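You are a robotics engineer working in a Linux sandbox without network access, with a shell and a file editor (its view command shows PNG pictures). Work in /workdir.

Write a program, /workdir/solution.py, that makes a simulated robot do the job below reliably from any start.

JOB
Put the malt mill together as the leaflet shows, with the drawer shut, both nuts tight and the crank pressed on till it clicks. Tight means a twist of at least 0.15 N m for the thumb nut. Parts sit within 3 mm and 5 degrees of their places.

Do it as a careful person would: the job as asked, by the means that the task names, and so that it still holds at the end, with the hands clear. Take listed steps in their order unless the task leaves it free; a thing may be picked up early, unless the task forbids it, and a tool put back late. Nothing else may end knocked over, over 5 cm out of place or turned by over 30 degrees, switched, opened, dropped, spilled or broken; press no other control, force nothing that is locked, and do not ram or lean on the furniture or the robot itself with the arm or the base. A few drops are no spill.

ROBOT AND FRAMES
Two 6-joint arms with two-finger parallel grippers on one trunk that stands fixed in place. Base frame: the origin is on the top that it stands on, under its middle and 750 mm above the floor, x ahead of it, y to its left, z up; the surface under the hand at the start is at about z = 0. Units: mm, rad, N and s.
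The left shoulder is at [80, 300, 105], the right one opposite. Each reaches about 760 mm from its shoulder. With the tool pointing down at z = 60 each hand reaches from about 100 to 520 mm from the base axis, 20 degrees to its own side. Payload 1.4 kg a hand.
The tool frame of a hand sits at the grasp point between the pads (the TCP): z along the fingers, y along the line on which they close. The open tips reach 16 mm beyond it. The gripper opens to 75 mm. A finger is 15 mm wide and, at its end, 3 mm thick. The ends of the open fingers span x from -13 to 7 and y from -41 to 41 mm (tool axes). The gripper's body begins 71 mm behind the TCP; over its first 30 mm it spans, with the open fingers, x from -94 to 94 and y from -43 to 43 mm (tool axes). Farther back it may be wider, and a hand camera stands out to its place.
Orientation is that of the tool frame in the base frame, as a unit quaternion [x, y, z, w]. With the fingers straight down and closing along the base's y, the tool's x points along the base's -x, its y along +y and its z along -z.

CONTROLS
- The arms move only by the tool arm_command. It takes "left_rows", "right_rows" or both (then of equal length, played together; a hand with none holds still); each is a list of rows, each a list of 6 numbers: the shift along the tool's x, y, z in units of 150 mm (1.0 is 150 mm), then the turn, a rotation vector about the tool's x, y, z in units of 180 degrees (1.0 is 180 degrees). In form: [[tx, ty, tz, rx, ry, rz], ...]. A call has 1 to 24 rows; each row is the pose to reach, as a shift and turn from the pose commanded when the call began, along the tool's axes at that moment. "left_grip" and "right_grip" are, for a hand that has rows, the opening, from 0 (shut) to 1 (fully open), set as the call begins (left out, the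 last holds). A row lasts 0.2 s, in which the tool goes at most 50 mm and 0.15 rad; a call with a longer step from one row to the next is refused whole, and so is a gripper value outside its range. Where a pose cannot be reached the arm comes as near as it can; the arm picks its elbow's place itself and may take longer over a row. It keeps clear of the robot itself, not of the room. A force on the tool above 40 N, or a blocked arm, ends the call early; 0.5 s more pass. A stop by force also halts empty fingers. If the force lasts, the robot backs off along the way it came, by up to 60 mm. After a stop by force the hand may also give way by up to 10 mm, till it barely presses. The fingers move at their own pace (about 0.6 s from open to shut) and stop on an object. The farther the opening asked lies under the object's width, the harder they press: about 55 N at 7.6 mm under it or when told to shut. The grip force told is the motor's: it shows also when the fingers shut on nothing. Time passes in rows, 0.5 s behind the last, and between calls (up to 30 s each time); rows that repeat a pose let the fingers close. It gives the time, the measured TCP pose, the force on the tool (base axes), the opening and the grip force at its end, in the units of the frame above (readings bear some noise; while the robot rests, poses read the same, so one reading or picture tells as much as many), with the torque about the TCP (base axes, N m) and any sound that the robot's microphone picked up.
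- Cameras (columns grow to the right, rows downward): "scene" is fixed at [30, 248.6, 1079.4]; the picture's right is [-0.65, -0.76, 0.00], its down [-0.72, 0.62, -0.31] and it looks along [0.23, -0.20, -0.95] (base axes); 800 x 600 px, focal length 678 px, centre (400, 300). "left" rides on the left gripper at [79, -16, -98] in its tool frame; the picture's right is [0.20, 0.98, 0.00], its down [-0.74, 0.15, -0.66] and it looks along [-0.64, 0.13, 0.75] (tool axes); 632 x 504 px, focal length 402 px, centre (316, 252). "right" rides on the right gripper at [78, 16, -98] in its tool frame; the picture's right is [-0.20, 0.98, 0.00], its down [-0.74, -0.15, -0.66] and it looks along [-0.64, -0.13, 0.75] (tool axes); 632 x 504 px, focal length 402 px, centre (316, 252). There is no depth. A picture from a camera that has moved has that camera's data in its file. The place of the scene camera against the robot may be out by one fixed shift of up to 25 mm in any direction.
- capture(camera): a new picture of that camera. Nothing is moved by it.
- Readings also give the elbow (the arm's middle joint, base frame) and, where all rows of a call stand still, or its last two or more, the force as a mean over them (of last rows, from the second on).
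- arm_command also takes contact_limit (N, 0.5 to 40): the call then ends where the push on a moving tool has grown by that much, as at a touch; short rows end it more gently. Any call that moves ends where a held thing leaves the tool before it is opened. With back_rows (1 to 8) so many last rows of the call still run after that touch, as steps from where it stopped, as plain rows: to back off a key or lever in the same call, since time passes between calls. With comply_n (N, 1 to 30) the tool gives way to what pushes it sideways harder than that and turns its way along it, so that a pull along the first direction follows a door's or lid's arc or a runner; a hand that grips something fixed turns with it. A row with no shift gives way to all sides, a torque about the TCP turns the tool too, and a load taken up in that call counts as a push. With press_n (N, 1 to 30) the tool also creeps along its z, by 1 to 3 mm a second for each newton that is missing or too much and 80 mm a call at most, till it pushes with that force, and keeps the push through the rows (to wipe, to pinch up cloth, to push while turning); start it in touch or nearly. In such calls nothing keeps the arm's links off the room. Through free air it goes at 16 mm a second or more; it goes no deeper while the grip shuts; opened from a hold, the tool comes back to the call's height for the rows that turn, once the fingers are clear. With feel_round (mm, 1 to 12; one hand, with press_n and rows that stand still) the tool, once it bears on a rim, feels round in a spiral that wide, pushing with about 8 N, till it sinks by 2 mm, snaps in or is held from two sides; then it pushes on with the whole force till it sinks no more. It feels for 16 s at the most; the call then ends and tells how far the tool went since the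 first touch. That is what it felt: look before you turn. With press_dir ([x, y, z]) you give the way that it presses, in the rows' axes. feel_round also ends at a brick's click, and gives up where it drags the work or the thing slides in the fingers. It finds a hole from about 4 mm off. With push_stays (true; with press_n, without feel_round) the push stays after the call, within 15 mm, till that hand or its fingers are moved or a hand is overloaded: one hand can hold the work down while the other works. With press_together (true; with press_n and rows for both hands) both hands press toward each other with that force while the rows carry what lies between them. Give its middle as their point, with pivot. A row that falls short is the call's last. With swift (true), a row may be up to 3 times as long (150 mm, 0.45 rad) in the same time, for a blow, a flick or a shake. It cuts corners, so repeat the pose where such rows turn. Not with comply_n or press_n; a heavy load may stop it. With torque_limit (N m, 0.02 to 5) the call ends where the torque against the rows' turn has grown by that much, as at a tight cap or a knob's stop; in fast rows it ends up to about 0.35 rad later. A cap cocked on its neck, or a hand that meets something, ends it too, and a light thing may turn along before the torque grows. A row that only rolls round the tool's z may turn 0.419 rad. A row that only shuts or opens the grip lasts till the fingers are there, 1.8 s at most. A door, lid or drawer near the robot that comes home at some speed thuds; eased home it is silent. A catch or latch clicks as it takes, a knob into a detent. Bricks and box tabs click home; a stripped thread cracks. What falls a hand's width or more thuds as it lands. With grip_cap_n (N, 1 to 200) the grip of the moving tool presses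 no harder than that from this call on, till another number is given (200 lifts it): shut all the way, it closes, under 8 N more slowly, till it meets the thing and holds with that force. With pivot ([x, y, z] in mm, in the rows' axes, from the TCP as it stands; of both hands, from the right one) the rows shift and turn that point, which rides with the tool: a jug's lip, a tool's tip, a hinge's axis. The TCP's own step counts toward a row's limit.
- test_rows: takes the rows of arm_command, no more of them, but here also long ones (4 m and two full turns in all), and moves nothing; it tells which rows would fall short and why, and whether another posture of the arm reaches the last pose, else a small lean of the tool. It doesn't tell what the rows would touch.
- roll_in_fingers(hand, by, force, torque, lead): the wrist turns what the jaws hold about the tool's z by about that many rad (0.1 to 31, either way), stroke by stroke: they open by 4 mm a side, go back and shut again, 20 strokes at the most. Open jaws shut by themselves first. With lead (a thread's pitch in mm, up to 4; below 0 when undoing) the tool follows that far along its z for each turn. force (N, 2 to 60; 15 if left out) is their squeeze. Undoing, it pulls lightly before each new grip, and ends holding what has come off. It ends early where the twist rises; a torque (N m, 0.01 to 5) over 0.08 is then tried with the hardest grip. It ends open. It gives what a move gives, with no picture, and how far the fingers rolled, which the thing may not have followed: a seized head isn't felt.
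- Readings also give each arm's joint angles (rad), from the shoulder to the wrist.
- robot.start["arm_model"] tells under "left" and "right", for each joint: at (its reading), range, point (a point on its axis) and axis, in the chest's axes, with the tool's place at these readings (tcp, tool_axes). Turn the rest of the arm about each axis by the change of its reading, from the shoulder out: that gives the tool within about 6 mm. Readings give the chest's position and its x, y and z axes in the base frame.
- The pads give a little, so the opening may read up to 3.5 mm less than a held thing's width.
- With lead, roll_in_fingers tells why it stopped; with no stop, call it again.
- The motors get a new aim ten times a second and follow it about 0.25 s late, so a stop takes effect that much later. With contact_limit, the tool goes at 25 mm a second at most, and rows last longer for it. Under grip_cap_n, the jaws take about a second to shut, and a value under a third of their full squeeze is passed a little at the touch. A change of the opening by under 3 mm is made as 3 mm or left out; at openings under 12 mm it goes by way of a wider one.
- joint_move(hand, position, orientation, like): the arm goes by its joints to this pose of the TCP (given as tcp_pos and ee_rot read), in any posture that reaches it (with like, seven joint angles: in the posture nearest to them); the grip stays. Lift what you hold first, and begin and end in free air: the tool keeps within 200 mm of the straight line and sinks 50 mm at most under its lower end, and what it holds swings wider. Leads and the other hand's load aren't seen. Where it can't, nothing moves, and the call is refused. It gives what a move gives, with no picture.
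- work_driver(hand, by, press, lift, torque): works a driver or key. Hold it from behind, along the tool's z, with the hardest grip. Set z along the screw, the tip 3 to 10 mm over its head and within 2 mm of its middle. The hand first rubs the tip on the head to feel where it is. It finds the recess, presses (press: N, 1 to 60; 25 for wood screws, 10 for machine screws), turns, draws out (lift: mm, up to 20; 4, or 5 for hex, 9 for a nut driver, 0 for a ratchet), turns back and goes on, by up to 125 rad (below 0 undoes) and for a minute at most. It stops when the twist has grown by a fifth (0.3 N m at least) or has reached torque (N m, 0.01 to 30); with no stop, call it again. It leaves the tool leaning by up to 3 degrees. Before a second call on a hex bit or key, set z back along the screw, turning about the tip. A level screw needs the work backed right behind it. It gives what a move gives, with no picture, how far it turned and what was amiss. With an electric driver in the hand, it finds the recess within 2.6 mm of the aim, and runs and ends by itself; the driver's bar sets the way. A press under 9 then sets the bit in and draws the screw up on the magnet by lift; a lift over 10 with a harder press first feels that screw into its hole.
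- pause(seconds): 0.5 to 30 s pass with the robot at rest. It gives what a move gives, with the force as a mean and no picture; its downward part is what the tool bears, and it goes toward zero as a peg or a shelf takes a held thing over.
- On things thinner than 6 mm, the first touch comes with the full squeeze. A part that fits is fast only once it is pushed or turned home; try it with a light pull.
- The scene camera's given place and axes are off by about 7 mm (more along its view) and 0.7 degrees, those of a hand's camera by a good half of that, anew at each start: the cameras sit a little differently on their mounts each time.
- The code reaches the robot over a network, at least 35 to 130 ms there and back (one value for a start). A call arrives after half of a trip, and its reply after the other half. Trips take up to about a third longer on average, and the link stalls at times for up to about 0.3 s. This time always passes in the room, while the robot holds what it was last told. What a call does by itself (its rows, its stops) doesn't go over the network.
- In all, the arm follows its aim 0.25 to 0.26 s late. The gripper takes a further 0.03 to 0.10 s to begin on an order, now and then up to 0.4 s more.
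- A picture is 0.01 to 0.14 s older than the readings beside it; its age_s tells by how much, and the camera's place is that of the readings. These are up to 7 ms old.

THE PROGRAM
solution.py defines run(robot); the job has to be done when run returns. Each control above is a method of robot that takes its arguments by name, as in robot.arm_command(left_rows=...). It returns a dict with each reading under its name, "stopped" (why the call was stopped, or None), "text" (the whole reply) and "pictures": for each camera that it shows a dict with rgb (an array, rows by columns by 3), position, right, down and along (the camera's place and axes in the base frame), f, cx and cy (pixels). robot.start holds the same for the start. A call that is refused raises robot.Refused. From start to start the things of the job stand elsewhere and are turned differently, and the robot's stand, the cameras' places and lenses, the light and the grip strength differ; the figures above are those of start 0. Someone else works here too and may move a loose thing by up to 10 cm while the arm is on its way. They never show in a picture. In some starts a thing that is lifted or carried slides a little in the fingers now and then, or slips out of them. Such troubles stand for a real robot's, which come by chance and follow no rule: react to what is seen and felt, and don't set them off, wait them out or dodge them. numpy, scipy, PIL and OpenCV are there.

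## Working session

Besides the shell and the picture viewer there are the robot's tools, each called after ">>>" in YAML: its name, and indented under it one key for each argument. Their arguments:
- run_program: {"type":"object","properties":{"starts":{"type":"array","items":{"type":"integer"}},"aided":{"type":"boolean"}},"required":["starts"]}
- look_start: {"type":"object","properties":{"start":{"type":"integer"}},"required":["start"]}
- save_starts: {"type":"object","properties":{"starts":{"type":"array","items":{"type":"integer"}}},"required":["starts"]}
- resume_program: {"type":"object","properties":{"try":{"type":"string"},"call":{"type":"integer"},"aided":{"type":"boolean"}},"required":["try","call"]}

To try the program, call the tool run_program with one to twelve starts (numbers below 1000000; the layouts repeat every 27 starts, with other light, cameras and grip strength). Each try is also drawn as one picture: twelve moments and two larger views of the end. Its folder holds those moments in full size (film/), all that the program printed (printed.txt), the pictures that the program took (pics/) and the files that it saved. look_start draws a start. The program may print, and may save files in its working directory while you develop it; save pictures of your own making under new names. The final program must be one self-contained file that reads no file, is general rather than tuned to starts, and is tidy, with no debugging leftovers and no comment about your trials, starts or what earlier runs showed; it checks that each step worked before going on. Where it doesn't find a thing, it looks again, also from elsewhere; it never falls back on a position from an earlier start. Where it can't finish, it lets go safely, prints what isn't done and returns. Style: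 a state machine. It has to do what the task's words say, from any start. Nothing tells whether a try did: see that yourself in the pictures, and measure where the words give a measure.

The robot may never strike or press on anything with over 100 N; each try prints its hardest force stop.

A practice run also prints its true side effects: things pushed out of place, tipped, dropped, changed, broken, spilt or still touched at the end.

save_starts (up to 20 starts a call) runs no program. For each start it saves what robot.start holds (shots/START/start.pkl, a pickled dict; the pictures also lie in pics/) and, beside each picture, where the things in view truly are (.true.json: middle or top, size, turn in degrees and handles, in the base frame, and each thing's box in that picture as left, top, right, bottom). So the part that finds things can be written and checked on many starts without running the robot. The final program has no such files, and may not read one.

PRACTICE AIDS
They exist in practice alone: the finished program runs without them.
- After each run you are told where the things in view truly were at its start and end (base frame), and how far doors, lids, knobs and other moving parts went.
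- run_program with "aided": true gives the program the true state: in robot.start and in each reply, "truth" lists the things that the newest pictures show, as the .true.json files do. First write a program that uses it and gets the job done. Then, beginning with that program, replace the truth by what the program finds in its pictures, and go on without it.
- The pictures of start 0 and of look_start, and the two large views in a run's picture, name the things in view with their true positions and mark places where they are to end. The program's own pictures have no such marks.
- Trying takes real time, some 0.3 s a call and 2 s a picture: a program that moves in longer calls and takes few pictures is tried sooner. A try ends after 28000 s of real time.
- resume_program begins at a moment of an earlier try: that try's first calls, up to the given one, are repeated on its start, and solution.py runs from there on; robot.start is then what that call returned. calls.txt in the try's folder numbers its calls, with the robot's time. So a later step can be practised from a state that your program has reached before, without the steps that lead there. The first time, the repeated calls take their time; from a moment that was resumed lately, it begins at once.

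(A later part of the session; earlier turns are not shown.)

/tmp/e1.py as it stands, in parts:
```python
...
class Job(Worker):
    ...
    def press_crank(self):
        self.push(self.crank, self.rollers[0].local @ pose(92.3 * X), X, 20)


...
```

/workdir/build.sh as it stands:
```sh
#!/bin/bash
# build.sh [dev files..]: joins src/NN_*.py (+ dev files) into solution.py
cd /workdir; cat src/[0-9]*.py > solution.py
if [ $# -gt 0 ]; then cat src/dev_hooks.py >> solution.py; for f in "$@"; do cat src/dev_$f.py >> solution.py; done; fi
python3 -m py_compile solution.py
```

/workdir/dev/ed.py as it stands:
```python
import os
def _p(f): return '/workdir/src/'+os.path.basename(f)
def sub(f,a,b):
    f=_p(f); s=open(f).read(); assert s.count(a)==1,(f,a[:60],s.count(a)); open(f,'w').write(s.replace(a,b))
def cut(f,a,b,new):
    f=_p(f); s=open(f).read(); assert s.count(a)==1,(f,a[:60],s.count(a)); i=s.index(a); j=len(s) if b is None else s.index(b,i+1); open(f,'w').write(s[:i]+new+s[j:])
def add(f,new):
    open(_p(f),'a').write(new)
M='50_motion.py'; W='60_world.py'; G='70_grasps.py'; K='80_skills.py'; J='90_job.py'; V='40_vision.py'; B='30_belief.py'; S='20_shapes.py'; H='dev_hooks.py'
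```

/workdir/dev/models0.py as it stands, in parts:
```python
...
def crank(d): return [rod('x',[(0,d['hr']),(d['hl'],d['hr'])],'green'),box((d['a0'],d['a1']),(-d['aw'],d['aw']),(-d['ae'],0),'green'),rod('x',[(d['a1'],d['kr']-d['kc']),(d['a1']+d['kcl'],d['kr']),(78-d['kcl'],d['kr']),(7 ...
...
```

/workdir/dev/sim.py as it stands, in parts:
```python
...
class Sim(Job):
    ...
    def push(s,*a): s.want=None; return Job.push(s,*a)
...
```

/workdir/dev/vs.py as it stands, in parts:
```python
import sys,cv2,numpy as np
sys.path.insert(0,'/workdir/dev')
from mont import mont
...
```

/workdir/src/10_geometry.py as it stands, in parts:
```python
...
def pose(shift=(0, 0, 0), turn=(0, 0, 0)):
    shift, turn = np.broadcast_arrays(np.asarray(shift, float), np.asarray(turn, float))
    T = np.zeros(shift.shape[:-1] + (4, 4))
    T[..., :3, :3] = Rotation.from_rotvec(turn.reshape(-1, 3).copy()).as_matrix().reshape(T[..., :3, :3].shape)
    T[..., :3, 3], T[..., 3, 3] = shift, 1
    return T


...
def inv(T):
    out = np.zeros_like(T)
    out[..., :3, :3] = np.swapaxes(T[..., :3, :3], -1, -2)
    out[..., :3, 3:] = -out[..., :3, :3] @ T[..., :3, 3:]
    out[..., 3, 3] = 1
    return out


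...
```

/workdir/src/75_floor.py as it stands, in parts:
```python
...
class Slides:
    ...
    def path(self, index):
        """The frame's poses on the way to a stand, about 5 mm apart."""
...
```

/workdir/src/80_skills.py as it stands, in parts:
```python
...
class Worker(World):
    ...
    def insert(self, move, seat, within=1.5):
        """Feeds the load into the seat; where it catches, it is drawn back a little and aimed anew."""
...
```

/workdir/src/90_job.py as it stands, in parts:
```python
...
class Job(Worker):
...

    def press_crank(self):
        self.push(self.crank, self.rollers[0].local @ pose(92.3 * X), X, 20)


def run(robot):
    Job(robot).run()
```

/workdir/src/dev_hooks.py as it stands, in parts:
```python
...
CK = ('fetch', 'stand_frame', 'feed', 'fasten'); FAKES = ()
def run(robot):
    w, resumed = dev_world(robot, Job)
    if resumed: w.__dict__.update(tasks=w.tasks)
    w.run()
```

```bash
cd /workdir; cat src/10_geometry.py src/20_shapes.py
```

```text
"""Put the malt mill together as its leaflet shows.

The hand cameras find the parts by matching solid models to their pictures.  One Kalman filter
holds the poses of all things together with the errors of the arms and cameras, so every picture
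also calibrates the robot.  A state machine (at the end of the file) takes the leaflet's steps in
their order and checks each one before it goes on.  Units: mm, rad, N.
"""
import collections
import contextlib
import functools
import itertools

import cv2
import numpy as np
from scipy.sparse import coo_matrix
from scipy.sparse.csgraph import dijkstra
from scipy.spatial import ConvexHull, cKDTree
from scipy.spatial.transform import Rotation

PI = np.pi
DEG = PI / 180
X, Y, Z = np.eye(3)
RANDOM = np.random.default_rng(0)


class Setback(Exception):
    """A step did not work out; it may be tried again."""


# ------------------------------------------------------------------------------------- geometry
# Poses are 4 x 4 matrices, small changes of pose are (shift, rotation vector) in the pose's own
# axes.  Most functions also take stacks of them.

def pose(shift=(0, 0, 0), turn=(0, 0, 0)):
    shift, turn = np.broadcast_arrays(np.asarray(shift, float), np.asarray(turn, float))
    T = np.zeros(shift.shape[:-1] + (4, 4))
    T[..., :3, :3] = Rotation.from_rotvec(turn.reshape(-1, 3).copy()).as_matrix().reshape(T[..., :3, :3].shape)
    T[..., :3, 3], T[..., 3, 3] = shift, 1
    return T


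def about(axis, angle):
    return pose(turn=np.multiply.outer(angle, axis))


def from_axes(x, y, z, origin=(0, 0, 0)):
    columns = np.stack(np.broadcast_arrays(x, y, z, origin), -1).astype(float)
    return np.concatenate([columns, np.broadcast_to([0, 0, 0, 1], columns.shape[:-2] + (1, 4))], -2)


def exp(change):
    return pose(change[..., :3], change[..., 3:])


def log(T):
    turn = Rotation.from_matrix(T[..., :3, :3].reshape(-1, 3, 3)).as_rotvec()
    return np.concatenate([T[..., :3, 3], turn.reshape(T.shape[:-2] + (3,))], -1)


def inv(T):
    out = np.zeros_like(T)
    out[..., :3, :3] = np.swapaxes(T[..., :3, :3], -1, -2)
    out[..., :3, 3:] = -out[..., :3, :3] @ T[..., :3, 3:]
    out[..., 3, 3] = 1
    return out


def apply(T, points):
    if np.ndim(points) == 1:
        return T[..., :3, :3] @ points + T[..., :3, 3]
    return points @ np.swapaxes(T[..., :3, :3], -1, -2) + T[..., None, :3, 3]


def adjoint(T):
    """Carries a small change of pose from T's axes into those that T is given in."""
    R = T[:3, :3]
    return np.block([[R, np.cross(T[:3, 3], R.T).T], [np.zeros((3, 3)), R]])


def norm(v):
    return np.linalg.norm(v, axis=-1)


def unit(v):
    return v / np.maximum(norm(v), 1e-9)[..., None]


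def gap(A, B):
    """The distance and the angle between two poses."""
    change = log(inv(A) @ B)
    return norm(change[..., :3]), norm(change[..., 3:])


def between(A, B, shares):
    return A @ exp(np.multiply.outer(shares, log(inv(A) @ B)))


def levelled(T, axis=Z):
    """T, tipped the shortest way till its own `axis` points up."""
    up = T[:3, :3] @ axis
    tip = unit(np.cross(up, Z)) * np.arccos(np.clip(up[2], -1, 1))
    return pose(T[:3, 3], tip) @ pose(-T[:3, 3]) @ T


def spread(shift, turn):
    """A covariance of pose from standard deviations, each one number or one for every axis."""
    return np.diag(np.r_[np.ones(3) * shift, np.ones(3) * turn] ** 2)


# ----------------------------------------------------------------------------------- kinematics

SIDES = {"left": 1, "right": -1}
JOINT_LOW = np.array([-2.583, -1.536, 0.035, -1.536, 0.035, -2.059])
JOINT_HIGH = np.array([3.019, 2.059, 3.054, 1.536, 3.107, 2.059])
JOINT_ZERO = np.array([0, 0, 0, 0, PI / 2, 0])
LINK_ENDS = np.array([(60, 300, 105), (20, 0, 0), (0, 0, 264), (-60, 0, 245), (0, 0, 74), (0, 0, 0)])
LINK_WEIGHTS = [(1, (0, 0, 132), 13.7), (2, (-50, 0, 125), 9.8), (3, (-10, 0, 50), 4.4),
                (4, (0, 0, 10), 3.9), (5, (10, 0, 70), 6.9)]
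JOINT_STIFFNESS = np.array([320, 380, 340, 20, 13, 10])
WRIST_TO_TOOL = pose((44, 0, 166.3))


def joint_axes(side):
    return np.array([-side * Z, Y, Y, Y, -side * X, -side * Z])


def links(side, q):
    """The poses of an ideal arm's six links and, last, of its tool."""
    steps = pose(LINK_ENDS * (1, side, 1), (q - JOINT_ZERO)[..., None] * joint_axes(side))
    chain = list(itertools.accumulate(np.moveaxis(steps, -3, 0), np.matmul))
    return chain + [chain[-1] @ WRIST_TO_TOOL]


def joints_for(side, T):
    """The joint angles that put an ideal arm's tool at T; nan where it is too far."""
    wrist = (T @ inv(WRIST_TO_TOOL))[..., :3, 3] - LINK_ENDS[0] * (1, side, 1)
    yaw = np.arctan2(wrist[..., 1], wrist[..., 0])
    M = about(Z, -yaw) @ T
    pitch = (np.arctan2(M[..., 0, 2], M[..., 2, 2]) + 1) % (2 * PI) - 1
    out = norm(wrist[..., :2]) - LINK_ENDS[1, 0] - LINK_ENDS[4, 2] * np.sin(pitch)
    up = wrist[..., 2] - LINK_ENDS[4, 2] * np.cos(pitch)
    upper, fore = norm(LINK_ENDS[2]), norm(LINK_ENDS[3])
    with np.errstate(invalid="ignore"):
        bend = np.arccos((out ** 2 + up ** 2 - upper ** 2 - fore ** 2) / (2 * upper * fore))
    shoulder = np.arctan2(out, up) - np.arctan2(fore * np.sin(bend), upper + fore * np.cos(bend))
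    elbow = bend + np.arctan2(-LINK_ENDS[3, 0], LINK_ENDS[3, 2])
    return np.stack([-side * yaw, shoulder, elbow, pitch - shoulder - elbow,
                     PI / 2 + side * np.arcsin(np.clip(M[..., 1, 2], -1, 1)),
                     -side * np.arctan2(M[..., 1, 0], M[..., 1, 1])], -1)


def joint_room(q):
    """How far the tightest joint is from its end."""
    return np.nan_to_num(np.minimum(q - JOINT_LOW, JOINT_HIGH - q).min(-1), nan=-1)


def sprung(side, q, force, torque):
    """How far the soft joints must be aimed beyond q for the TCP to push with this force and torque (N m)."""
    chain = links(side, q)
    return np.stack([T[..., :3, :3] @ axis * (np.cross((chain[-1] - T)[..., :3, 3], force) / 1000 + torque)
                     for T, axis in zip(chain, joint_axes(side))], -2).sum(-1) / JOINT_STIFFNESS


def gravity_torques(side, q):
    """What the arm's own weight puts on each joint, in N m."""
    chain, torques = links(side, q), np.zeros(np.shape(q))
    weight = moment = 0
    for k, middle, newtons in reversed(LINK_WEIGHTS):
        weight, moment = weight + newtons, moment + newtons * apply(chain[k], np.array(middle))
        lever, axis = moment - weight * chain[k][..., :3, 3], chain[k][..., :3, :3] @ joint_axes(side)[k]
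        torques[..., k] = (axis[..., 1] * lever[..., 0] - axis[..., 0] * lever[..., 1]) / 1000
    return torques


# --------------------------------------------------------------------------------- solid models

GREEN, PINE, BRASS, WOOD, METAL, BOARD, PAPER, ROBOT = range(8)
SIGHTS = apply(about(Z, np.arange(300) * PI * (3 - 5 ** 0.5)) @ about(Y, np.arccos(np.linspace(-0.997, 0.997, 300))), Z)


def box(x, y, z, material):
    return np.array(list(itertools.product(x, y, z)), float), material, False


def rod(axis, profile, material, at=(0, 0), sides=16):
    """A turned solid along `axis`; the profile lists (place along the axis, radius)."""
    angles = (np.arange(sides) + 0.5) * 2 * PI / sides
    grow = 2 / (1 + np.cos(PI / sides))
    points = np.array([(at[0] + grow * r * np.cos(a), at[1] + grow * r * np.sin(a), h)
                       for h, r in profile for a in angles])
    return points[:, {"x": [2, 0, 1], "y": [0, 2, 1], "z": [0, 1, 2]}[axis]], material, True


def hull(points, material):
    return np.array(points, float), material, False


def mirrored(solids, axis):
    return solids + [(points * (1 - 2 * axis), *rest) for points, *rest in solids]


class Shape:
    """A union of convex solids, sampled along its edges and over its faces.

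    holes: (centre, normal, radius) of bore mouths, which count as edges only.
    spin: the axis round which it looks the same.  twins: the turns that leave it as it is.
    ups: those of its axes that may point up when it lies loose.
    """

    def __init__(self, solids, holes=(), spin=None, twins=(np.eye(4),), ups=(Z,), step=2.0):
        self.spin, self.twins, self.ups, self.step = spin, np.array(twins), ups, step
        self.moves = np.eye(6) if spin is None else np.diag(np.r_[1, 1, 1, 1 - spin])
        self.pieces = [points for points, _, _ in solids]
        self.corners = np.vstack(self.pieces)
        self.low, self.high = self.corners.min(0), self.corners.max(0)
        self.middle = (self.low + self.high) / 2
        self.radius = norm(self.corners - self.middle).max()
        self.marks = self.middle + 0.7 * self.radius * np.array([X, -X, Y, Z] if spin is None else [spin, -spin])
        faces = [self._faces(points) for points, _, _ in solids]
        self.planes = np.vstack(faces).astype(np.float32)
        self.first_plane = np.cumsum([0] + [len(f) for f in faces[:-1]])
        self.materials = np.array([material for _, material, _ in solids])
        self._sample_edges(solids, faces, holes)
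        self._sample_faces(solids)

    @staticmethod
    def _faces(points):
        planes = ConvexHull(points).equations
        same = np.abs(planes[:, None] - planes) @ [1, 1, 1, 0.01] < 1e-4
        return planes[~np.tril(same, -1).any(1)]

    def _sample_edges(self, solids, faces, holes):
        rows = []
        for (points, _, smooth), planes in zip(solids, faces):
            touch = np.abs(points @ planes[:, :3].T + planes[:, 3]) < 1e-3
            for i, j in zip(*np.nonzero(np.triu(touch.T.astype(int) @ touch >= 2, 1))):
                ends, normals = points[touch[:, i] & touch[:, j]], planes[[i, j], :3]
                along = ends @ np.cross(*normals)
                a, b = ends[along.argmin()], ends[along.argmax()]
                count = max(1, round(norm(b - a) / self.step))
                soft = normals[0] @ normals[1] > (0.8 if smooth else 0.95)
                rows += [np.r_[a + (b - a) * (k + 0.5) / count, unit(b - a), normals.ravel(), soft, norm(b - a) / count]
                         for k in range(count)]
        rows = np.array(rows)
        # An edge that is buried, or flush with a neighbour of the same stuff, cannot be seen.
        angles = (np.arange(12) + 0.5)[:, None, None] * PI / 6
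        ring = rows[:, :3] + 0.25 * (np.cos(angles) * rows[:, 6:9] + np.sin(angles) * np.cross(rows[:, 3:6], rows[:, 6:9]))
        heights = self.heights(ring.reshape(-1, 3)).reshape(12, len(rows), -1)
        inside, stuff = heights.min(2) < 0, self.materials[heights.argmin(2)]
        mixed = np.where(inside, stuff, -1).max(0) > np.where(inside, stuff, 99).min(0)
        blunt = (rows[:, 6:9] * rows[:, 9:12]).sum(1) > 0.76
        rows = rows[(inside.sum(0) < 12) & ((inside.sum(0) != 6) | mixed | blunt)]
        doubles = [j for i, j in cKDTree(rows[:, :3]).query_pairs(0.45 * self.step)
                   if not rows[i, 12] and abs(rows[i, 3:6] @ rows[j, 3:6]) > 0.999
                   and norm(np.cross(rows[i, :3] - rows[j, :3], rows[i, 3:6])) < 0.05]
        rows = list(np.delete(rows, doubles, 0))
        for centre, normal, radius in holes:
            for out in apply(about(normal, np.arange(12) * PI / 6), unit(np.cross(normal, (1, 2, 3)))):
                rows.append(np.r_[centre + radius * out, np.cross(normal, out), normal, normal, 0, radius * PI / 6])
        rows = np.array(rows)
        self.edges, self.edge_ways, self.edge_faces = rows[:, :3], rows[:, 3:6], rows[:, 6:12].reshape(-1, 2, 3)
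        self.edge_soft, self.edge_lengths = rows[:, 12] > 0, rows[:, 13]

    def _sample_faces(self, solids, count=700):
        hulls = [ConvexHull(points) for points, _, _ in solids]
        triangles = np.vstack([h.points[h.simplices] for h in hulls])
        normals = np.vstack([h.equations[:, :3] for h in hulls])
        stuff = np.concatenate([np.full(len(h.simplices), m) for h, m in zip(hulls, self.materials)])
        areas = norm(np.cross(triangles[:, 1] - triangles[:, 0], triangles[:, 2] - triangles[:, 0]))
        chosen = RANDOM.choice(len(areas), count, p=areas / areas.sum())
        points = (RANDOM.dirichlet([1, 1, 1], count)[:, :, None] * triangles[chosen]).sum(1)
        bare = self.heights(points + 0.3 * normals[chosen]).min(1) > 0
        self.spots, self.spot_faces, self.spot_materials = points[bare], normals[chosen][bare], stuff[chosen][bare]

    def heights(self, points):
        """How far each point is outside each solid (at least); negative inside."""
        over = points.astype(np.float32) @ self.planes[:, :3].T + self.planes[:, 3]
        return np.maximum.reduceat(over, self.first_plane, axis=1)

    def hides(self, eye, points, grow=-0.12):
        """Whether the shape, grown by `grow`, stands between the eye and each point."""
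        over = (self.planes[:, :3] @ eye + self.planes[:, 3] - grow).astype(np.float32)
        slope = (points - eye).astype(np.float32) @ self.planes[:, :3].T
        with np.errstate(divide="ignore", invalid="ignore"):
            cut = -over / slope
        enter = np.maximum.reduceat(np.where(slope < 0, cut, 0), self.first_plane, axis=1)
        leave = np.minimum.reduceat(np.where(slope >= 0, cut, np.inf), self.first_plane, axis=1)
        return (enter < np.minimum(leave, 1)).any(1)

    def seen_edges(self, eye):
        facing = ((eye - self.edges)[:, None] * self.edge_faces).sum(2) > 0
        found = np.nonzero(np.where(self.edge_soft, facing[:, 0] != facing[:, 1], facing.any(1)))[0]
        return found[~self.hides(eye, self.edges[found])]

    def seen_spots(self, eye):
        found = np.nonzero((unit(eye - self.spots) * self.spot_faces).sum(1) > 0.15)[0]
        return found[~self.hides(eye, self.spots[found])]

    def sketches(self):
        """For each of the SIGHTS, a few of the edge samples and face spots that are seen from there."""
        edges, spots = [], []
        for sight in SIGHTS:
            eye = self.middle + sight * (250 + self.radius)
            found = self.seen_edges(eye)
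            shown = np.cumsum(self.edge_lengths[found] * norm(np.cross(self.edge_ways[found], sight)))
            edges.append(found[np.searchsorted(shown, (np.arange(56) + 0.5) / 56 * shown[-1])])
            found = self.seen_spots(eye)
            shown = np.cumsum(np.maximum(self.spot_faces[found] @ sight, 0.01))
            spots.append(found[np.searchsorted(shown, (np.arange(20) + 0.5) / 20 * shown[-1])])
        return (*(np.float32(table) for table in (self.edges[edges], self.edge_ways[edges], self.spots[spots])), self.spot_materials[spots])

    def sketch(self, sights):
        nearest = (sights @ SIGHTS.T).argmax(1)
        return [table[nearest] for table in self.sketches]

    def resting(self, up, step):
        """Poses on the table, with the first solid over the origin and `up` up, turned in steps of about `step` mm."""
        lying = levelled(about(Y, 1e-6), up)
        lying = pose(-np.r_[apply(lying, self.pieces[0].mean(0))[:2], apply(lying, self.corners)[:, 2].min()]) @ lying
        span = 2 * PI / (len(self.twins) if abs(up[2]) else 1)
        count = 1 if self.spin is not None and abs(up @ self.spin) else int(span * self.radius / step) + 1
        return about(Z, np.arange(count) * span / count) @ lying

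    def skin(self):
        """Points all over the outside, for collision tests."""
        points = np.vstack([self.corners, self.edges, self.spots])
        cells = np.round(points / np.clip(self.radius / 10, 3, 7))
        return points[np.unique(cells, axis=0, return_index=True)[1]]


HALF_TURN = about(Z, [0, PI])
QUARTER_TURNS = about(Z, np.arange(4) * PI / 2)

# The frame: x along the rollers with the crank at +x, the drawer's mouth at -y, z up from its foot.
SLOT_Y, AXLE_Z, STUD_X, CHEEK_TOP, STUD_TOP, LEDGE_Z = 16.6, 106.6, 53.2, 132.6, 154.0, 86.1
FRAME = Shape(
    [box((-85, 85), (-60, 60), (0, 7.4), WOOD), box((-85, 85), (47, 60), (0, 73.5), WOOD),
     box((-64, -60.2), (-48, 48), (73.5, CHEEK_TOP), GREEN), box((60.2, 64), (0, 48), (73.5, CHEEK_TOP), GREEN)]
    + mirrored([box((71.5, 85), (-60, 60), (0, 73.5), WOOD), box((41.8, 85), (-60, 60), (60.4, 73.5), WOOD),
                box((42.3, 64), (-48, 48), (73.5, 101.9), GREEN), box((42.3, 64), (-11.3, 11.3), (73.5, CHEEK_TOP), GREEN),
                *mirrored([box((42.3, 64), (21.9, 48), (73.5, CHEEK_TOP), GREEN)], Y),
                rod("z", [(CHEEK_TOP, 2.9), (STUD_TOP - 1, 2.9), (STUD_TOP, 2)], METAL, (STUD_X, 0), 12)], X)
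    + mirrored([box((-85, 85), (33.8, 60), (60.4, 73.5), WOOD), box((-43, 43), (33.5, 48), (73.5, LEDGE_Z), GREEN),
                box((-43, 43), (42.7, 48), (73.5, 96.4), GREEN)], Y))
ROLLER_BODY = rod("x", [(-41, 14.5), (-39.6, 15.9), (39.6, 15.9), (41, 14.5)], METAL, sides=20)
SHORT_ROLLER = Shape([ROLLER_BODY, rod("x", [(-59, 4.6), (59, 4.6)], METAL, sides=12)], spin=X, twins=HALF_TURN)
DRIVE_ROLLER = Shape([ROLLER_BODY, rod("x", [(-59, 4.6), (88.2, 4.6)], METAL, sides=12),
                      rod("x", [(88.2, 7.8), (92.3, 7.8)], BRASS, sides=12),
                      rod("x", [(92.3, 3.6), (105, 3.6)], METAL, sides=12)], spin=X)
CAP = Shape([box((-11, 11), (-44, 44), (0, 12.1), GREEN)] + mirrored([box((-5.1, 5.1), (11.8, 21.5), (-19.9, 0), BRASS)], Y),
            holes=[(12.1 * Z, Z, 3.5), (0 * Z, -Z, 3.5)], twins=HALF_TURN, ups=(Z, X, -Z))
NUT = Shape([rod("z", [(-2.7, 10.5), (7.5, 10.5)], BRASS, sides=20), rod("z", [(-7.5, 6.7), (-2.7, 6.7)], BRASS)],
            holes=[(7.5 * Z, Z, 2.9), (-7.5 * Z, -Z, 2.9)], spin=Z, ups=(Z, X, -Z))
CRANK = Shape([rod("x", [(0, 11), (20, 11)], GREEN), box((13, 19.6), (-6.4, 6.4), (-80.7, 0), GREEN),
               rod("x", [(19.6, 6.9), (26.5, 11), (71.1, 11), (78, 6.9)], PINE, (0, -73.2))], holes=[(0 * X, -X, 5)],
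              ups=(Y, -Y))
DRAWER = Shape([box((-70.1, 70.1), (-50.3, 54.3), (0, 4.1), PINE), box((-70.1, 70.1), (49.5, 54.3), (0, 51.1), PINE),
                box((-74.5, 74.5), (-58.2, -50.3), (0, 54.3), PINE),
                rod("y", [(-72.1, 4.9), (-58.2, 4.9)], BRASS, (0, 27.1), 12), rod("y", [(-81.3, 9.8), (-72.1, 9.8)], BRASS, (0, 27.1))]
               + mirrored([box((65.3, 70.1), (-50.3, 54.3), (0, 51.1), PINE)], X))
HOPPER_LEVELS = [(40.9, 40.1, 40.7), (40.9, 40.1, 77), (60, 60, 125), (60, 60, 143)]
HOPPER = Shape(
    mirrored([box((-40.9, 40.9), (36.8, 40.1), (0, 40.7), METAL)]
             + [hull([(s * (x - t), y - t, z) for x, y, z in pair for s in (-1, 1) for t in (0, 3.3)], METAL)
                for pair in itertools.pairwise(HOPPER_LEVELS)], Y)
    + mirrored([hull([(x - t, s * (y - t), z) for x, y, z in pair for s in (-1, 1) for t in (0, 3.3)], METAL)
                for pair in itertools.pairwise(HOPPER_LEVELS)], X), twins=HALF_TURN, step=3)
LID = Shape([box((-63, 63), (-63, 63), (0, 11.2), PINE), box((-55, 55), (-55, 55), (-3.2, 0), PINE),
             rod("z", [(11.2, 6.5), (22.2, 6.5)], WOOD, sides=12), rod("z", [(22.2, 11.4), (34.8, 11.4)], WOOD)],
            twins=QUARTER_TURNS, step=3)
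BOARD_TOP = 8
ROLLER_BOARD = Shape(
    [box((-120, 120), (-150, 150), (0, BOARD_TOP), BOARD)]
    + [box((x - 10.8, x + 10.8), (80, 100), (8, 32.3), PINE) for x in (-75, -20)]
    + [rod("z", [(32.3, 2.7), (40, 2.7)], PINE, (x, 90), 8) for x in (-75, -20)]
    + [rod("z", [(8, 2.1), (14.6, 2.1)], PINE, (-75, y), 8) for y in (-50, -110)]
    + [box((x + a, x + b), (y - 4.8, y + 4.8), (8, top), PINE) for x in (-8, 57) for y in (-60, -110)
       for a, b, top in ((-22.3, -15.6, 24.3), (15.6, 22.3, 24.3), (-22.3, 22.3, 14))], step=4)
HOPPER_BOARD = Shape([box((-150, 150), (-150, 150), (0, BOARD_TOP), BOARD)]
                     + [box((x - 4.9, x + 4.9), (45, 125), (8, 17), PINE) for x in (-40.4, -109.8)], step=4)
LEAFLET = Shape([hull([(x, y, z) for x in (-210, 210) for y, z in ((-96, 0), (38, 265), (96, 0))], PAPER)], step=6)
FIXTURES = Shape([rod("z", [(0, 55), (900, 55)], ROBOT)]
                 + mirrored([rod("z", [(0, 45), (130, 45)], ROBOT, (60, 300)), box((20, 100), (195, 405), (0, 22), ROBOT)], Y),
                 step=50)

# A finger's sections in the tool's axes: z, back x, front x, inner and outer y beyond half the opening.
FINGER = np.array([(16, -5, 6, 0.1, 2.7), (2, -17.2, 6.3, 0, 4.9), (-10, -28, 6.3, 0.75, 7), (-28, -44, 6.3, 1.8, 14.1),
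                   (-45, -61.5, 6.2, 3, 21.6), (-56, -94, 6.3, 3.6, 25.7), (-72, -94, 6.5, 5, 25.2)])
FULL_OPENING = 75


def finger_solids(opening, sections=FINGER):
    return mirrored([hull([(x, opening / 2 + y, row[0]) for row in pair for x in row[1:3] for y in row[3:]], ROBOT)
                     for pair in itertools.pairwise(sections)], Y)


def gripper_solids(opening):
    return finger_solids(opening) + [box((-94, 13), (-70, 70), (-90, -62), ROBOT)]


OPEN_FINGERS = Shape(finger_solids(FULL_OPENING, FINGER[:5]))


@functools.cache
def gripper(opening):
    return Shape(gripper_solids(opening), step=20)


@functools.cache
def hand_balls(side, opening):
    """The gripper and its camera as balls (x, y, z, radius) in the tool's axes; the fingers come first."""
    balls = []
    for z in (16, 12, 8, 3, -3, -10, -18, -27, -36, -45, -56, -68):
        back, front, inner, outer = (np.interp(-z, -FINGER[:, 0], FINGER[:, k]) for k in range(1, 5))
        for x in np.linspace(back, front, int((front - back) / (5 if z > 0 else 12)) + 2):
            balls += [(x, s * (opening / 2 + y), z, 0) for s in (-1, 1) for y in (inner, outer)]
    balls += [(x, y, -84, 15) for x in (-82, -56, -30, -4) for y in (-39, -13, 13, 39)]
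    balls += [(x, -16 * side, -110, r) for x, r in ((10, 12), (30, 12), (50, 12), (80, 22))]
    return np.array(balls + [(-44, 0, z, 33) for z in (-115, -140, -165)] + [(-78, 0, -105, 22)])


# The rest of an arm as (link, point on it, radius).
ARM_BALLS = ([(1, (0, 0, z), 42) for z in (60, 110, 160, 210, 264)] + [(2, (-60, 0, z), 38) for z in (45, 95, 145, 195, 245)]
             + [(3, (x, 0, 70), 36) for x in (-35, 0, 35)])
```

```bash
cd /workdir; cat > /tmp/e.py <<'EOF'
import sys; sys.path.insert(0,'/workdir/dev')
from ed import *
cut(J,"    def press_crank(self):","\n\ndef run(robot)",'''    def press_crank(self):
        shaft = self.rollers[0].local
        turn = (inv(shaft) @ self.crank.local)[1:3, 2]
        self.push(self.crank, shaft @ pose(92.3 * X, np.arctan2(-turn[0], turn[1]) * X), X, 20)
''')
EOF
python3 /tmp/e.py; ./build.sh 0; cd dev; export OMP_NUM_THREADS=1 OPENBLAS_NUM_THREADS=1; python3 sim.py "[0]" 2>&1 | cut -c1-170 | grep -v "  left " | head -60; cat pl.py | head -50
```

```text
== layout 0
   stand [224.  65.] 1.0000000000000047 from [344.  25.] 21.000000000000004
   drag 155
      drag [ 0.  0.  0.  0. -0. -0.] [0 0 0] [0 0 0]
      drag [-0. -0.  0. -0.  0. -0.] [0 0 0] [0 0 0]
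      drag [ 0.  0.  0.  0. -0. -0.] [0 0 0] [0 0 0]
      drag [-0. -0.  0. -0.  0. -0.] [0 0 0] [0 0 0]
      drag [ 0. -0.  0. -0.  0. -0.] [0 0 0] [0 0 0]
   fetch drawer 1.5 left [-15.4 -54.2  47. ] lean 8 55.0
   check 1 2 [-0.  0.  0.  0.  0.  0.]
   stand [214. -15.] -18.999999999999986 from [224.  65.] 1.0000000000000075
   drag 105
      drag [ 0.  0.  0.  0. -0.  0.] [0 0 0] [0 0 0]
      drag [ 0. -0.  0. -0. -0.  0.] [0 0 0] [0 0 0]
      drag [-0.  0.  0. -0.  0.  0.] [0 0 0] [0 0 0]
   fetch drive roller 0.9 right [-1.4  0.  10.9] lean 8 0.0
   check 1 2 [0. 0. 0. 0. 0. 0.]
   fetch short roller 2.8 left [-1.4  5.5  9.4] lean 31 0.0
   check 1 2 [ 0. -0.  0.  0.  0.  0.]
   fetch cap 2 1.9 right [  0.  -15.4  18.6] lean 15 3.0
   check 1 2 [ 0. -0.  0.  0.  0.  0.]
   fetch cap 1 1.8 right [  0.  -15.4  18.6] lean 15 0.0
   check 1 2 [-0.  0.  0.  0.  0.  0.]
   fetch nut 2 2.6 right [-2. -2. 13.] lean 15 8.0
   check 1 2 [0. 0. 0. 0. 0. 0.]
   fetch nut 1 1.7 right [ 0.  -4.2 12.6] lean 22 8.0
   check 1 2 [ 0. -0.  0.  0.  0.  0.]
   fetch crank 2.8 right [ 16.3   9.2 -20.2] lean 22 3.0
   check 1 2 [ 0.  0. -0.  0.  0.  0.]
   fetch hopper 1.8 left [ 58.3  10.1 138.9] lean 45 0.0
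   check 1 2 [0. 0. 0. 0. 0. 0.]
   fetch lid 1.4 left [ 2.2 -2.2 32.5] lean 38 0.0
   check 1 2 [ 0. -0.  0.  0.  0.  0.]
The mill is put together.
   33 s
from lay import *
from fake import Fake
from solution import *
import solution
def world(i,kind=None):
    w=(kind or Worker)(Fake(i)); w.explored=True
    for t in layout(i):
        th=[u for u in w.things if u.shape is SH[t['name']] and not u.known]
        if not th: continue
        T=tpose(t)
        if th[0].shape in (CAP,NUT) and t['tilt']>60:
            T=pose(t['centre'])@about(Z,t['yaw']*DEG)@about(Y,-t['tilt']*DEG)@pose(-th[0].shape.middle)
        th[0].put(T,spread(.3,.003))
    for h in w.hands: h.model.set_joints(np.array([-0.25,-0.45,1.45,1.25,PI/2,0]))
    return w
def seats(w):
    f=w.frame; spins=about(X,np.arange(-2,3)*PI/12); home=pose((0,-9.7,8.3)); A=np.arange(-12,12)*PI/12
    return [(w.drawer,Seat(f,home,(0,-122,0),[45,55,65,75],detours=inv(home)@drawer_at_mouth(4,-6,4,1)),pose((0,-9.7,7.4))),
     (w.rollers[0],Seat(f,pose((0,-SLOT_Y,AXLE_Z))@spins,(0,0,46),[0,6,11,15,18,21]),pose((0,-SLOT_Y,AXLE_Z))),
     (w.rollers[1],Seat(f,pose((0,SLOT_Y,AXLE_Z))@HALF_TURN[:,None]@spins,(0,0,46),[0,6,11,15,18,21]),pose((0,SLOT_Y,AXLE_Z))),
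     *[(c,Seat(f,pose((x,0,CHEEK_TOP))@HALF_TURN,(0,0,26),[0,3,6]),pose((x,0,CHEEK_TOP))) for c,x in zip(w.caps,(-STUD_X,STUD_X))],
     *[(c,Seat(f,pose((x,0,152.2))@about(Z,A),(0,0,19),[8],detours=about(Z,[-SWEEP,SWEEP])),pose((x,0,152.2))) for c,x in zip(w.nuts,(-STUD_X,STUD_X))],
     (w.crank,Seat(f,pose((92.3,-SLOT_Y,AXLE_Z))@about(X,A),(20,0,0),[4],abs(A)),pose((92.3,-SLOT_Y,AXLE_Z))),
     (w.hopper,Seat(f,pose((0,0,LEDGE_Z))@HALF_TURN,(0,0,82),[0,5]),pose((0,0,LEDGE_Z))),
     (w.lid,Seat(f,pose((0,0,229.1))@QUARTER_TURNS,(0,0,15)),pose((0,0,229.1)))]
ln=lambda T:np.degrees(np.arccos(np.clip(-T[2,2],-1,1)))
def pokes(w):
    f=w.frame; out=''
    for t,seat in ((w.drawer,Seat(f,pose((0,-9.7,7.4)),(0,-55,0))),(w.crank,Seat(f,pose((92.3,-SLOT_Y,AXLE_Z)),(6,0,0)))):
        m=plan(w.hands,t,seat.along(seat.poses[0],seat.length),seat,POKES); out+=' %s%4.1f'%(m.hand.name[0],m.cost) if m.hand else ' -----'
    return out
if __name__=='__main__':
  i=int(sys.argv[1]); print('             ',*['%-5s'%n for n in 'draw drive short cap- cap+ nut- nut+ crank hopp lid pdraw pcran'.split()])
  for x,y in eval(sys.argv[2]):
   for yaw in eval(sys.argv[3]):
    w=world(i); t0=time.time()
    w.frame.put(pose((x,y,0),(0,0,yaw*DEG)),0); out=''
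    for t,seat,end in seats(w):
        if t.known:
            m=plan(w.hands,t,t.pose,seat)
            out+=' %s%4.1f'%(m.hand.name[0],m.cost) if m.hand and m.cost<99 else ' -----'
            if t is w.crank and m.hand: ca=' (%d)'%np.degrees(log(m.home)[3])
            elif t is w.crank: ca=''
        t.put(end,0,w.frame)
        if t is w.crank: pk=pokes(w)
    print('%3d %4d %4d'%(x,y,yaw),out+pk+ca,'%.0fs'%(time.time()-t0),flush=True)
```

```bash
cd /workdir; cp solution.py /tmp/sol_sim.py; mkdir -p /tmp/sim1; cp -r dev/*.py /tmp/sim1/; head -12 dev/lay.py; head -20 dev/fake.py
```

```text
from tru import *
def layout(i):
    seen={}
    for k in (i,i+27):
        if k>=40: continue
        for c in ('scene','left','right'):
            for t in json.load(open(f'/workdir/shots/{k}/pics/000_{c}.true.json'))['things']:
                if t['name'] in SH and not any(u['name']==t['name'] and np.linalg.norm(np.subtract(u['centre'],t['centre']))<15 for u in seen.values()): seen[len(seen)]=t
    return list(seen.values())
def topmap(solids,label='',sc=.26):
    im=np.full((int(760*sc),int(1200*sc),3),235,np.uint8); P=lambda p:np.c_[(600-p[:,1])*sc,(700-p[:,0])*sc].astype(np.int32)
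    col={0:(60,140,40),1:(90,190,240),2:(0,170,200),3:(40,70,140),4:(140,140,140),5:(170,190,200),6:(255,255,255),7:(40,40,40)}
import sys,pickle,numpy as np
sys.path.insert(0,'/workdir')
import solution as S
class Fake:
    Refused=RuntimeError
    def __init__(s,n):
        s.start=pickle.load(open(f'/workdir/shots/{n}/start.pkl','rb')); s.r=dict(s.start); s.r['stopped']=None; s.n=0
        s.T={h:S.links(sd,np.delete(s.r[h+'_joint angles'],2))[-1] for h,sd in S.SIDES.items()}
        s.M={h:S.inv(s.T[h])@S.told_camera(s.start['pictures'][h]) for h in S.SIDES}
    def arm_command(s,**kw):
        for h,sd in S.SIDES.items():
            if h+'_rows' in kw:
                R=S.exp(np.array([[0]*6]+kw[h+'_rows'])*np.repeat([150,np.pi],3)); d,a=S.gap(R[:-1],R[1:]); assert d.max()<=50 and a.max()<=.15,(d,a); s.n+=len(d)
                s.T[h]=s.T[h]@R[-1]; s.r[h+'_joint angles']=np.insert(S.joints_for(sd,s.T[h]),2,0); s.r[h+'_tcp_pos']=s.T[h][:3,3]
            if h+'_grip' in kw: s.r[h+'_gripper_width']=75*kw[h+'_grip']
        return dict(s.r)
    def capture(s,camera):
        C=s.T[camera]@s.M[camera]; p=dict(s.start['pictures'][camera]); p.update(right=C[:3,0],down=C[:3,1],along=C[:3,2],position=C[:3,3]); return dict(pictures={camera:p})
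if __name__=='__main__':
    import os; os.chdir('/tmp')
```

>>> run_program:
  starts: [4]
  aided: true

```text
start 4: the program ran to its end; ended at 622 s after 278 calls; force stops 0; side effects: none; picture: runs/036_start4/film.png
truly, at the start (base frame, mm): malt mill frame middle [286.0, -31.0, 77.0], turned -97.0 degrees; short roller middle [251.0, -263.0, 30.0], turned -92.0 degrees; drive roller middle [272.0, -328.0, 30.0], turned -92.0 degrees; bearing cap middle [370.0, -248.0, 24.0], turned -107.0 degrees; bearing cap middle [444.0, -167.0, 24.0], turned -94.0 degrees; mill hopper middle [434.0, 213.0, 80.0], turned -81.0 degrees; hopper lid middle [417.0, 433.0, 31.0], turned -166.0 degrees; grist drawer middle [266.0, 233.0, 36.0], turned -81.0 degrees; thumb nut middle [454.0, -214.0, 16.0], turned 73.0 degrees; thumb nut middle [332.0, -180.0, 16.0], turned -139.0 degrees; mill crank middle [424.0, -346.0, 19.0], turned -2.0 degrees; hopper board middle [343.0, 275.0, 9.0], turned -81.0 degrees; roller board middle [336.0, -273.0, 20.0], turned -92.0 degrees; malt mill leaflet middle [651.0, 11.0, 133.0], turned -88.0 degrees
truly, at the end (base frame, mm): malt mill frame middle [256.0, -16.0, 77.0], turned -28.0 degrees; short roller middle [263.0, -2.0, 108.0], turned -118.0 degrees; drive roller middle [268.0, -41.0, 108.0], turned -118.0 degrees; bearing cap middle [370.0, -248.0, 24.0], turned -108.0 degrees; bearing cap middle [444.0, -167.0, 24.0], turned -94.0 degrees; mill hopper middle [434.0, 213.0, 80.0], turned -81.0 degrees; hopper lid middle [417.0, 433.0, 31.0], turned -166.0 degrees; grist drawer middle [244.0, -37.0, 38.0], turned -27.0 degrees; thumb nut middle [454.0, -214.0, 16.0], turned 73.0 degrees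; thumb nut middle [332.0, -180.0, 16.0], turned -139.0 degrees; mill crank middle [424.0, -346.0, 19.0], turned -2.0 degrees; hopper board middle [343.0, 275.0, 9.0], turned -81.0 degrees; roller board middle [336.0, -273.0, 20.0], turned -92.0 degrees
 -23.1] -24.12475864256293 from [303.3 -13.1] -74.12475653714402
      drag [-7.2  6.8  6.   1.2  0.5  1.4] [ 5. 12. 13.] [-3.1  4.3 -9. ]
      drag [-15.2  10.9   5.6   1.3   1.9   2.4] [ 6.  9. 15.] [-1.   3.1 -9. ]
      drag [-9.  14.7  6.6  2.4  0.8  1.3] [ 5. 11. 14.] [-4.9  3.9 -9.9]
      drag [-8.8 13.7  6.1  1.8  1.1  1.4] [ 7. 10. 14.] [ -5.2   0.8 -10.6]
    see 166 l frame q 0.57 a 221 slack 5.9 [ 0.4  2.   0.3 -0.   0.  -2.6] 
== CK stand_frame the drive roller call 167 t 300 real 290
      drag [-7.   7.5  0.8  1.3  1.4  0.6] [-3. 21.  3.] [-12.5  -7.   -1.3]
== CK stand_frame the drive roller call 185 t 319 real 312
== CK fetch the drive roller call 186 t 321 real 314
   fetch drive roller 1.0 right [-1.4  0.  10.9] lean 7 0.0
    see 190 r roller board q 0.28 a 125 slack 2.2 [ 0.6 -0.  -0.3 -0.1 -0.1 -0. ] BAD
== CK feed the drive roller call 207 t 354 real 347
      left 0.3 off [0.1 0.3 0. ] 0.2 lag [-0.  -2.7 -3. ] F [-0.  0.  1.]
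    see 225 r drive roller q 0.37 a 144 slack 3.3 [-0.9  0.1  0.6 -0.   0.2 -0. ] 
   check 1 2 [-0.6  0.1  0.5 -0.   0.2 -0. ]
== CK fetch the short roller call 227 t 372 real 365
   fetch short roller 2.7 left [-0.   5.5  9.5] lean 30 0.0
    see 231 l roller board q 0.32 a 182 slack 2.8 [-0.3 -1.2 -3.9 -0.2  0.6  0.1] 
    see 233 l short roller q 0.60 a 199 slack 8.3 [-2.4 -1.  -0.1 -0.   0.  -0.3] 
== CK feed the short roller call 252 t 411 real 406
      left -0.3 off [0.1 0.2 0. ] 0.2 lag [ 2.3  1.8 -0.5] F [ 1. -0. -5.]
    see 268 l short roller q 0.51 a 86 slack 3.0 [-1.5  0.5  2.3 -0.   1.  -0.5] 
    see 269 r short roller q 0.28 a 82 slack 1.1 [ 1.2 -0.6 -1.6 -0.  -0.8  0.3] BAD
   check 1 1 [-1.5  0.5  2.2 -0.   0.9 -0.5]
the short roller: it sits 3 mm and 1 degrees off
== CK fetch the short roller call 270 t 428 real 424
the short roller: no grasp is found
== CK fetch the short roller call 271 t 453 real 460
the short roller: no grasp is found
== CK fetch the short roller call 272 t 477 real 496
the short roller: no grasp is found
== CK fetch the short roller call 273 t 502 real 533
the short roller: no grasp is found
== CK fetch the short roller call 274 t 528 real 571
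the short roller: no grasp is found
== CK fetch the short roller call 275 t 556 real 614
the short roller: no grasp is found
== CK fetch the short roller call 276 t 586 real 659
the short roller: no grasp is found
Not done: the short roller, a bearing cap, a bearing cap, a thumb nut, a thumb nut, the crank, the hopper, the lid.
```

```bash
cd /workdir; head -70 runs/036_start4/printed.txt | cut -c1-190; ls runs/036_start4 | head -80 | tr '\n' ' '
```

```text
== CK stand_frame the drawer call 55 t 136 real 125
   stand [296.4 -11.2] -76.3261763320538 from [276.4 -31.2] -96.32617629434137
      drag [-5.4  6.8  2.2  1.6  0.3  3.9] [ -3. -11.  -2.] [11.   1.1 -6.1]
      drag [-2.4  7.3  2.9  2.1 -0.   3.7] [ -5. -14.   1.] [13.4 -3.2 -6.3]
    see 73 r frame q 0.46 a 236 slack 9.7 [ 3.4  2.6  1.2  0.   0.2 -1.1] 
== CK stand_frame the drawer call 74 t 164 real 152
== CK fetch the drawer call 75 t 166 real 154
   fetch drawer 1.2 left [-15.8 -54.2  46.9] lean 14 55.0
    see 80 l drawer q 0.59 a 257 slack 12.0 [ 1.6 -1.4 -3.1 -0.7 -0.6 -0.2] 
    see 91 l frame q 0.49 a 53 slack 3.0 [ 3.  -0.1  0.9  0.1  0.1 -0.5] 
    see 94 r frame q 0.55 a 221 slack 2.9 [-3.4 -0.7  2.1  0.3  0.3  0.4] 
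== CK feed the drawer call 100 t 206 real 195
      left 20.9 [-0.4  0.   1.3 -0.3  0.2  0.1] F [ 0. -3. -1.]
      left 9.3 [-0.1  0.   1.3 -0.1  0.2  0.2] F [-0.  2. -1.]
      left 0.5 [ 0.2  0.   2.  -0.1 -0.   0.2] F [-1.  1. -1.]
    see 113 r drawer q 0.50 a 138 slack 3.0 [ 0.5  1.2 -2.5  2.2 -0.4 -0.1] 
== CK fasten the drawer call 114 t 227 real 219
    see 144 l frame q 0.00 a 0 slack 3.8 [-0.1 -0.4 -0.2  0.  -0.  -0. ] BAD
    see 144 l drawer q 0.00 a 0 slack 3.9 [-0.   0.4  0.3 -0.   0.  -0.1] BAD
   check 1 1 [-0.5 -2.   0.6 -0.7 -0.   0.1]
== CK stand_frame the drive roller call 145 t 265 real 254
   stand [243.3 -23.1] -24.12475864256293 from [303.3 -13.1] -74.12475653714402
      drag [-7.2  6.8  6.   1.2  0.5  1.4] [ 5. 12. 13.] [-3.1  4.3 -9. ]
      drag [-15.2  10.9   5.6   1.3   1.9   2.4] [ 6.  9. 15.] [-1.   3.1 -9. ]
      drag [-9.  14.7  6.6  2.4  0.8  1.3] [ 5. 11. 14.] [-4.9  3.9 -9.9]
      drag [-8.8 13.7  6.1  1.8  1.1  1.4] [ 7. 10. 14.] [ -5.2   0.8 -10.6]
    see 166 l frame q 0.57 a 221 slack 5.9 [ 0.4  2.   0.3 -0.   0.  -2.6] 
== CK stand_frame the drive roller call 167 t 300 real 290
      drag [-7.   7.5  0.8  1.3  1.4  0.6] [-3. 21.  3.] [-12.5  -7.   -1.3]
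== CK stand_frame the drive roller call 185 t 319 real 312
== CK fetch the drive roller call 186 t 321 real 314
   fetch drive roller 1.0 right [-1.4  0.  10.9] lean 7 0.0
    see 190 r roller board q 0.28 a 125 slack 2.2 [ 0.6 -0.  -0.3 -0.1 -0.1 -0. ] BAD
== CK feed the drive roller call 207 t 354 real 347
      left 0.3 off [0.1 0.3 0. ] 0.2 lag [-0.  -2.7 -3. ] F [-0.  0.  1.]
    see 225 r drive roller q 0.37 a 144 slack 3.3 [-0.9  0.1  0.6 -0.   0.2 -0. ] 
   check 1 2 [-0.6  0.1  0.5 -0.   0.2 -0. ]
== CK fetch the short roller call 227 t 372 real 365
   fetch short roller 2.7 left [-0.   5.5  9.5] lean 30 0.0
    see 231 l roller board q 0.32 a 182 slack 2.8 [-0.3 -1.2 -3.9 -0.2  0.6  0.1] 
    see 233 l short roller q 0.60 a 199 slack 8.3 [-2.4 -1.  -0.1 -0.   0.  -0.3] 
== CK feed the short roller call 252 t 411 real 406
      left -0.3 off [0.1 0.2 0. ] 0.2 lag [ 2.3  1.8 -0.5] F [ 1. -0. -5.]
    see 268 l short roller q 0.51 a 86 slack 3.0 [-1.5  0.5  2.3 -0.   1.  -0.5] 
    see 269 r short roller q 0.28 a 82 slack 1.1 [ 1.2 -0.6 -1.6 -0.  -0.8  0.3] BAD
   check 1 1 [-1.5  0.5  2.2 -0.   0.9 -0.5]
the short roller: it sits 3 mm and 1 degrees off
== CK fetch the short roller call 270 t 428 real 424
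the short roller: no grasp is found
== CK fetch the short roller call 271 t 453 real 460
the short roller: no grasp is found
== CK fetch the short roller call 272 t 477 real 496
the short roller: no grasp is found
== CK fetch the short roller call 273 t 502 real 533
the short roller: no grasp is found
== CK fetch the short roller call 274 t 528 real 571
the short roller: no grasp is found
== CK fetch the short roller call 275 t 556 real 614
the short roller: no grasp is found
== CK fetch the short roller call 276 t 586 real 659
the short roller: no grasp is found
Not done: the short roller, a bearing cap, a bearing cap, a thumb nut, a thumb nut, the crank, the hopper, the lid.
calls.txt ck_100_206.50.pkl ck_114_227.40.pkl ck_145_264.80.pkl ck_167_299.50.pkl ck_185_319.40.pkl ck_186_321.10.pkl ck_207_353.90.pkl ck_227_371.50.pkl ck_252_411.40.pkl ck_270_427.50.pkl ck_271_452.80.pkl ck_272_477.40.pkl ck_273_502.10.pkl ck_274_527.80.pkl ck_275_556.30.pkl ck_276_586.10.pkl ck_55_136.30.pkl ck_74_164.10.pkl ck_75_165.70.pkl film film.png pics printed.txt solution.py v058.jpg v058.pkl v060.jpg v060.pkl v073.jpg v073.pkl v080.jpg v080.pkl v082.jpg v082.pkl v088.jpg v088.pkl v091.jpg v091.pkl v094.jpg v094.pkl v096.jpg v096.pkl v113.jpg v113.pkl v119.jpg v119.pkl v121.jpg v121.pkl v143.jpg v143.pkl v144.jpg v144.pkl v149.jpg v149.pkl v151.jpg v151.pkl v166.jpg v166.pkl v170.jpg v170.pkl v172.jpg v172.pkl v184.jpg v184.pkl v190.jpg v190.pkl v192.jpg v192.pkl v198.jpg v198.pkl v200.jpg v200.pkl v203.jpg v203.pkl v205.jpg v205.pkl v225.jpg v225.pkl v226.jpg 
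```

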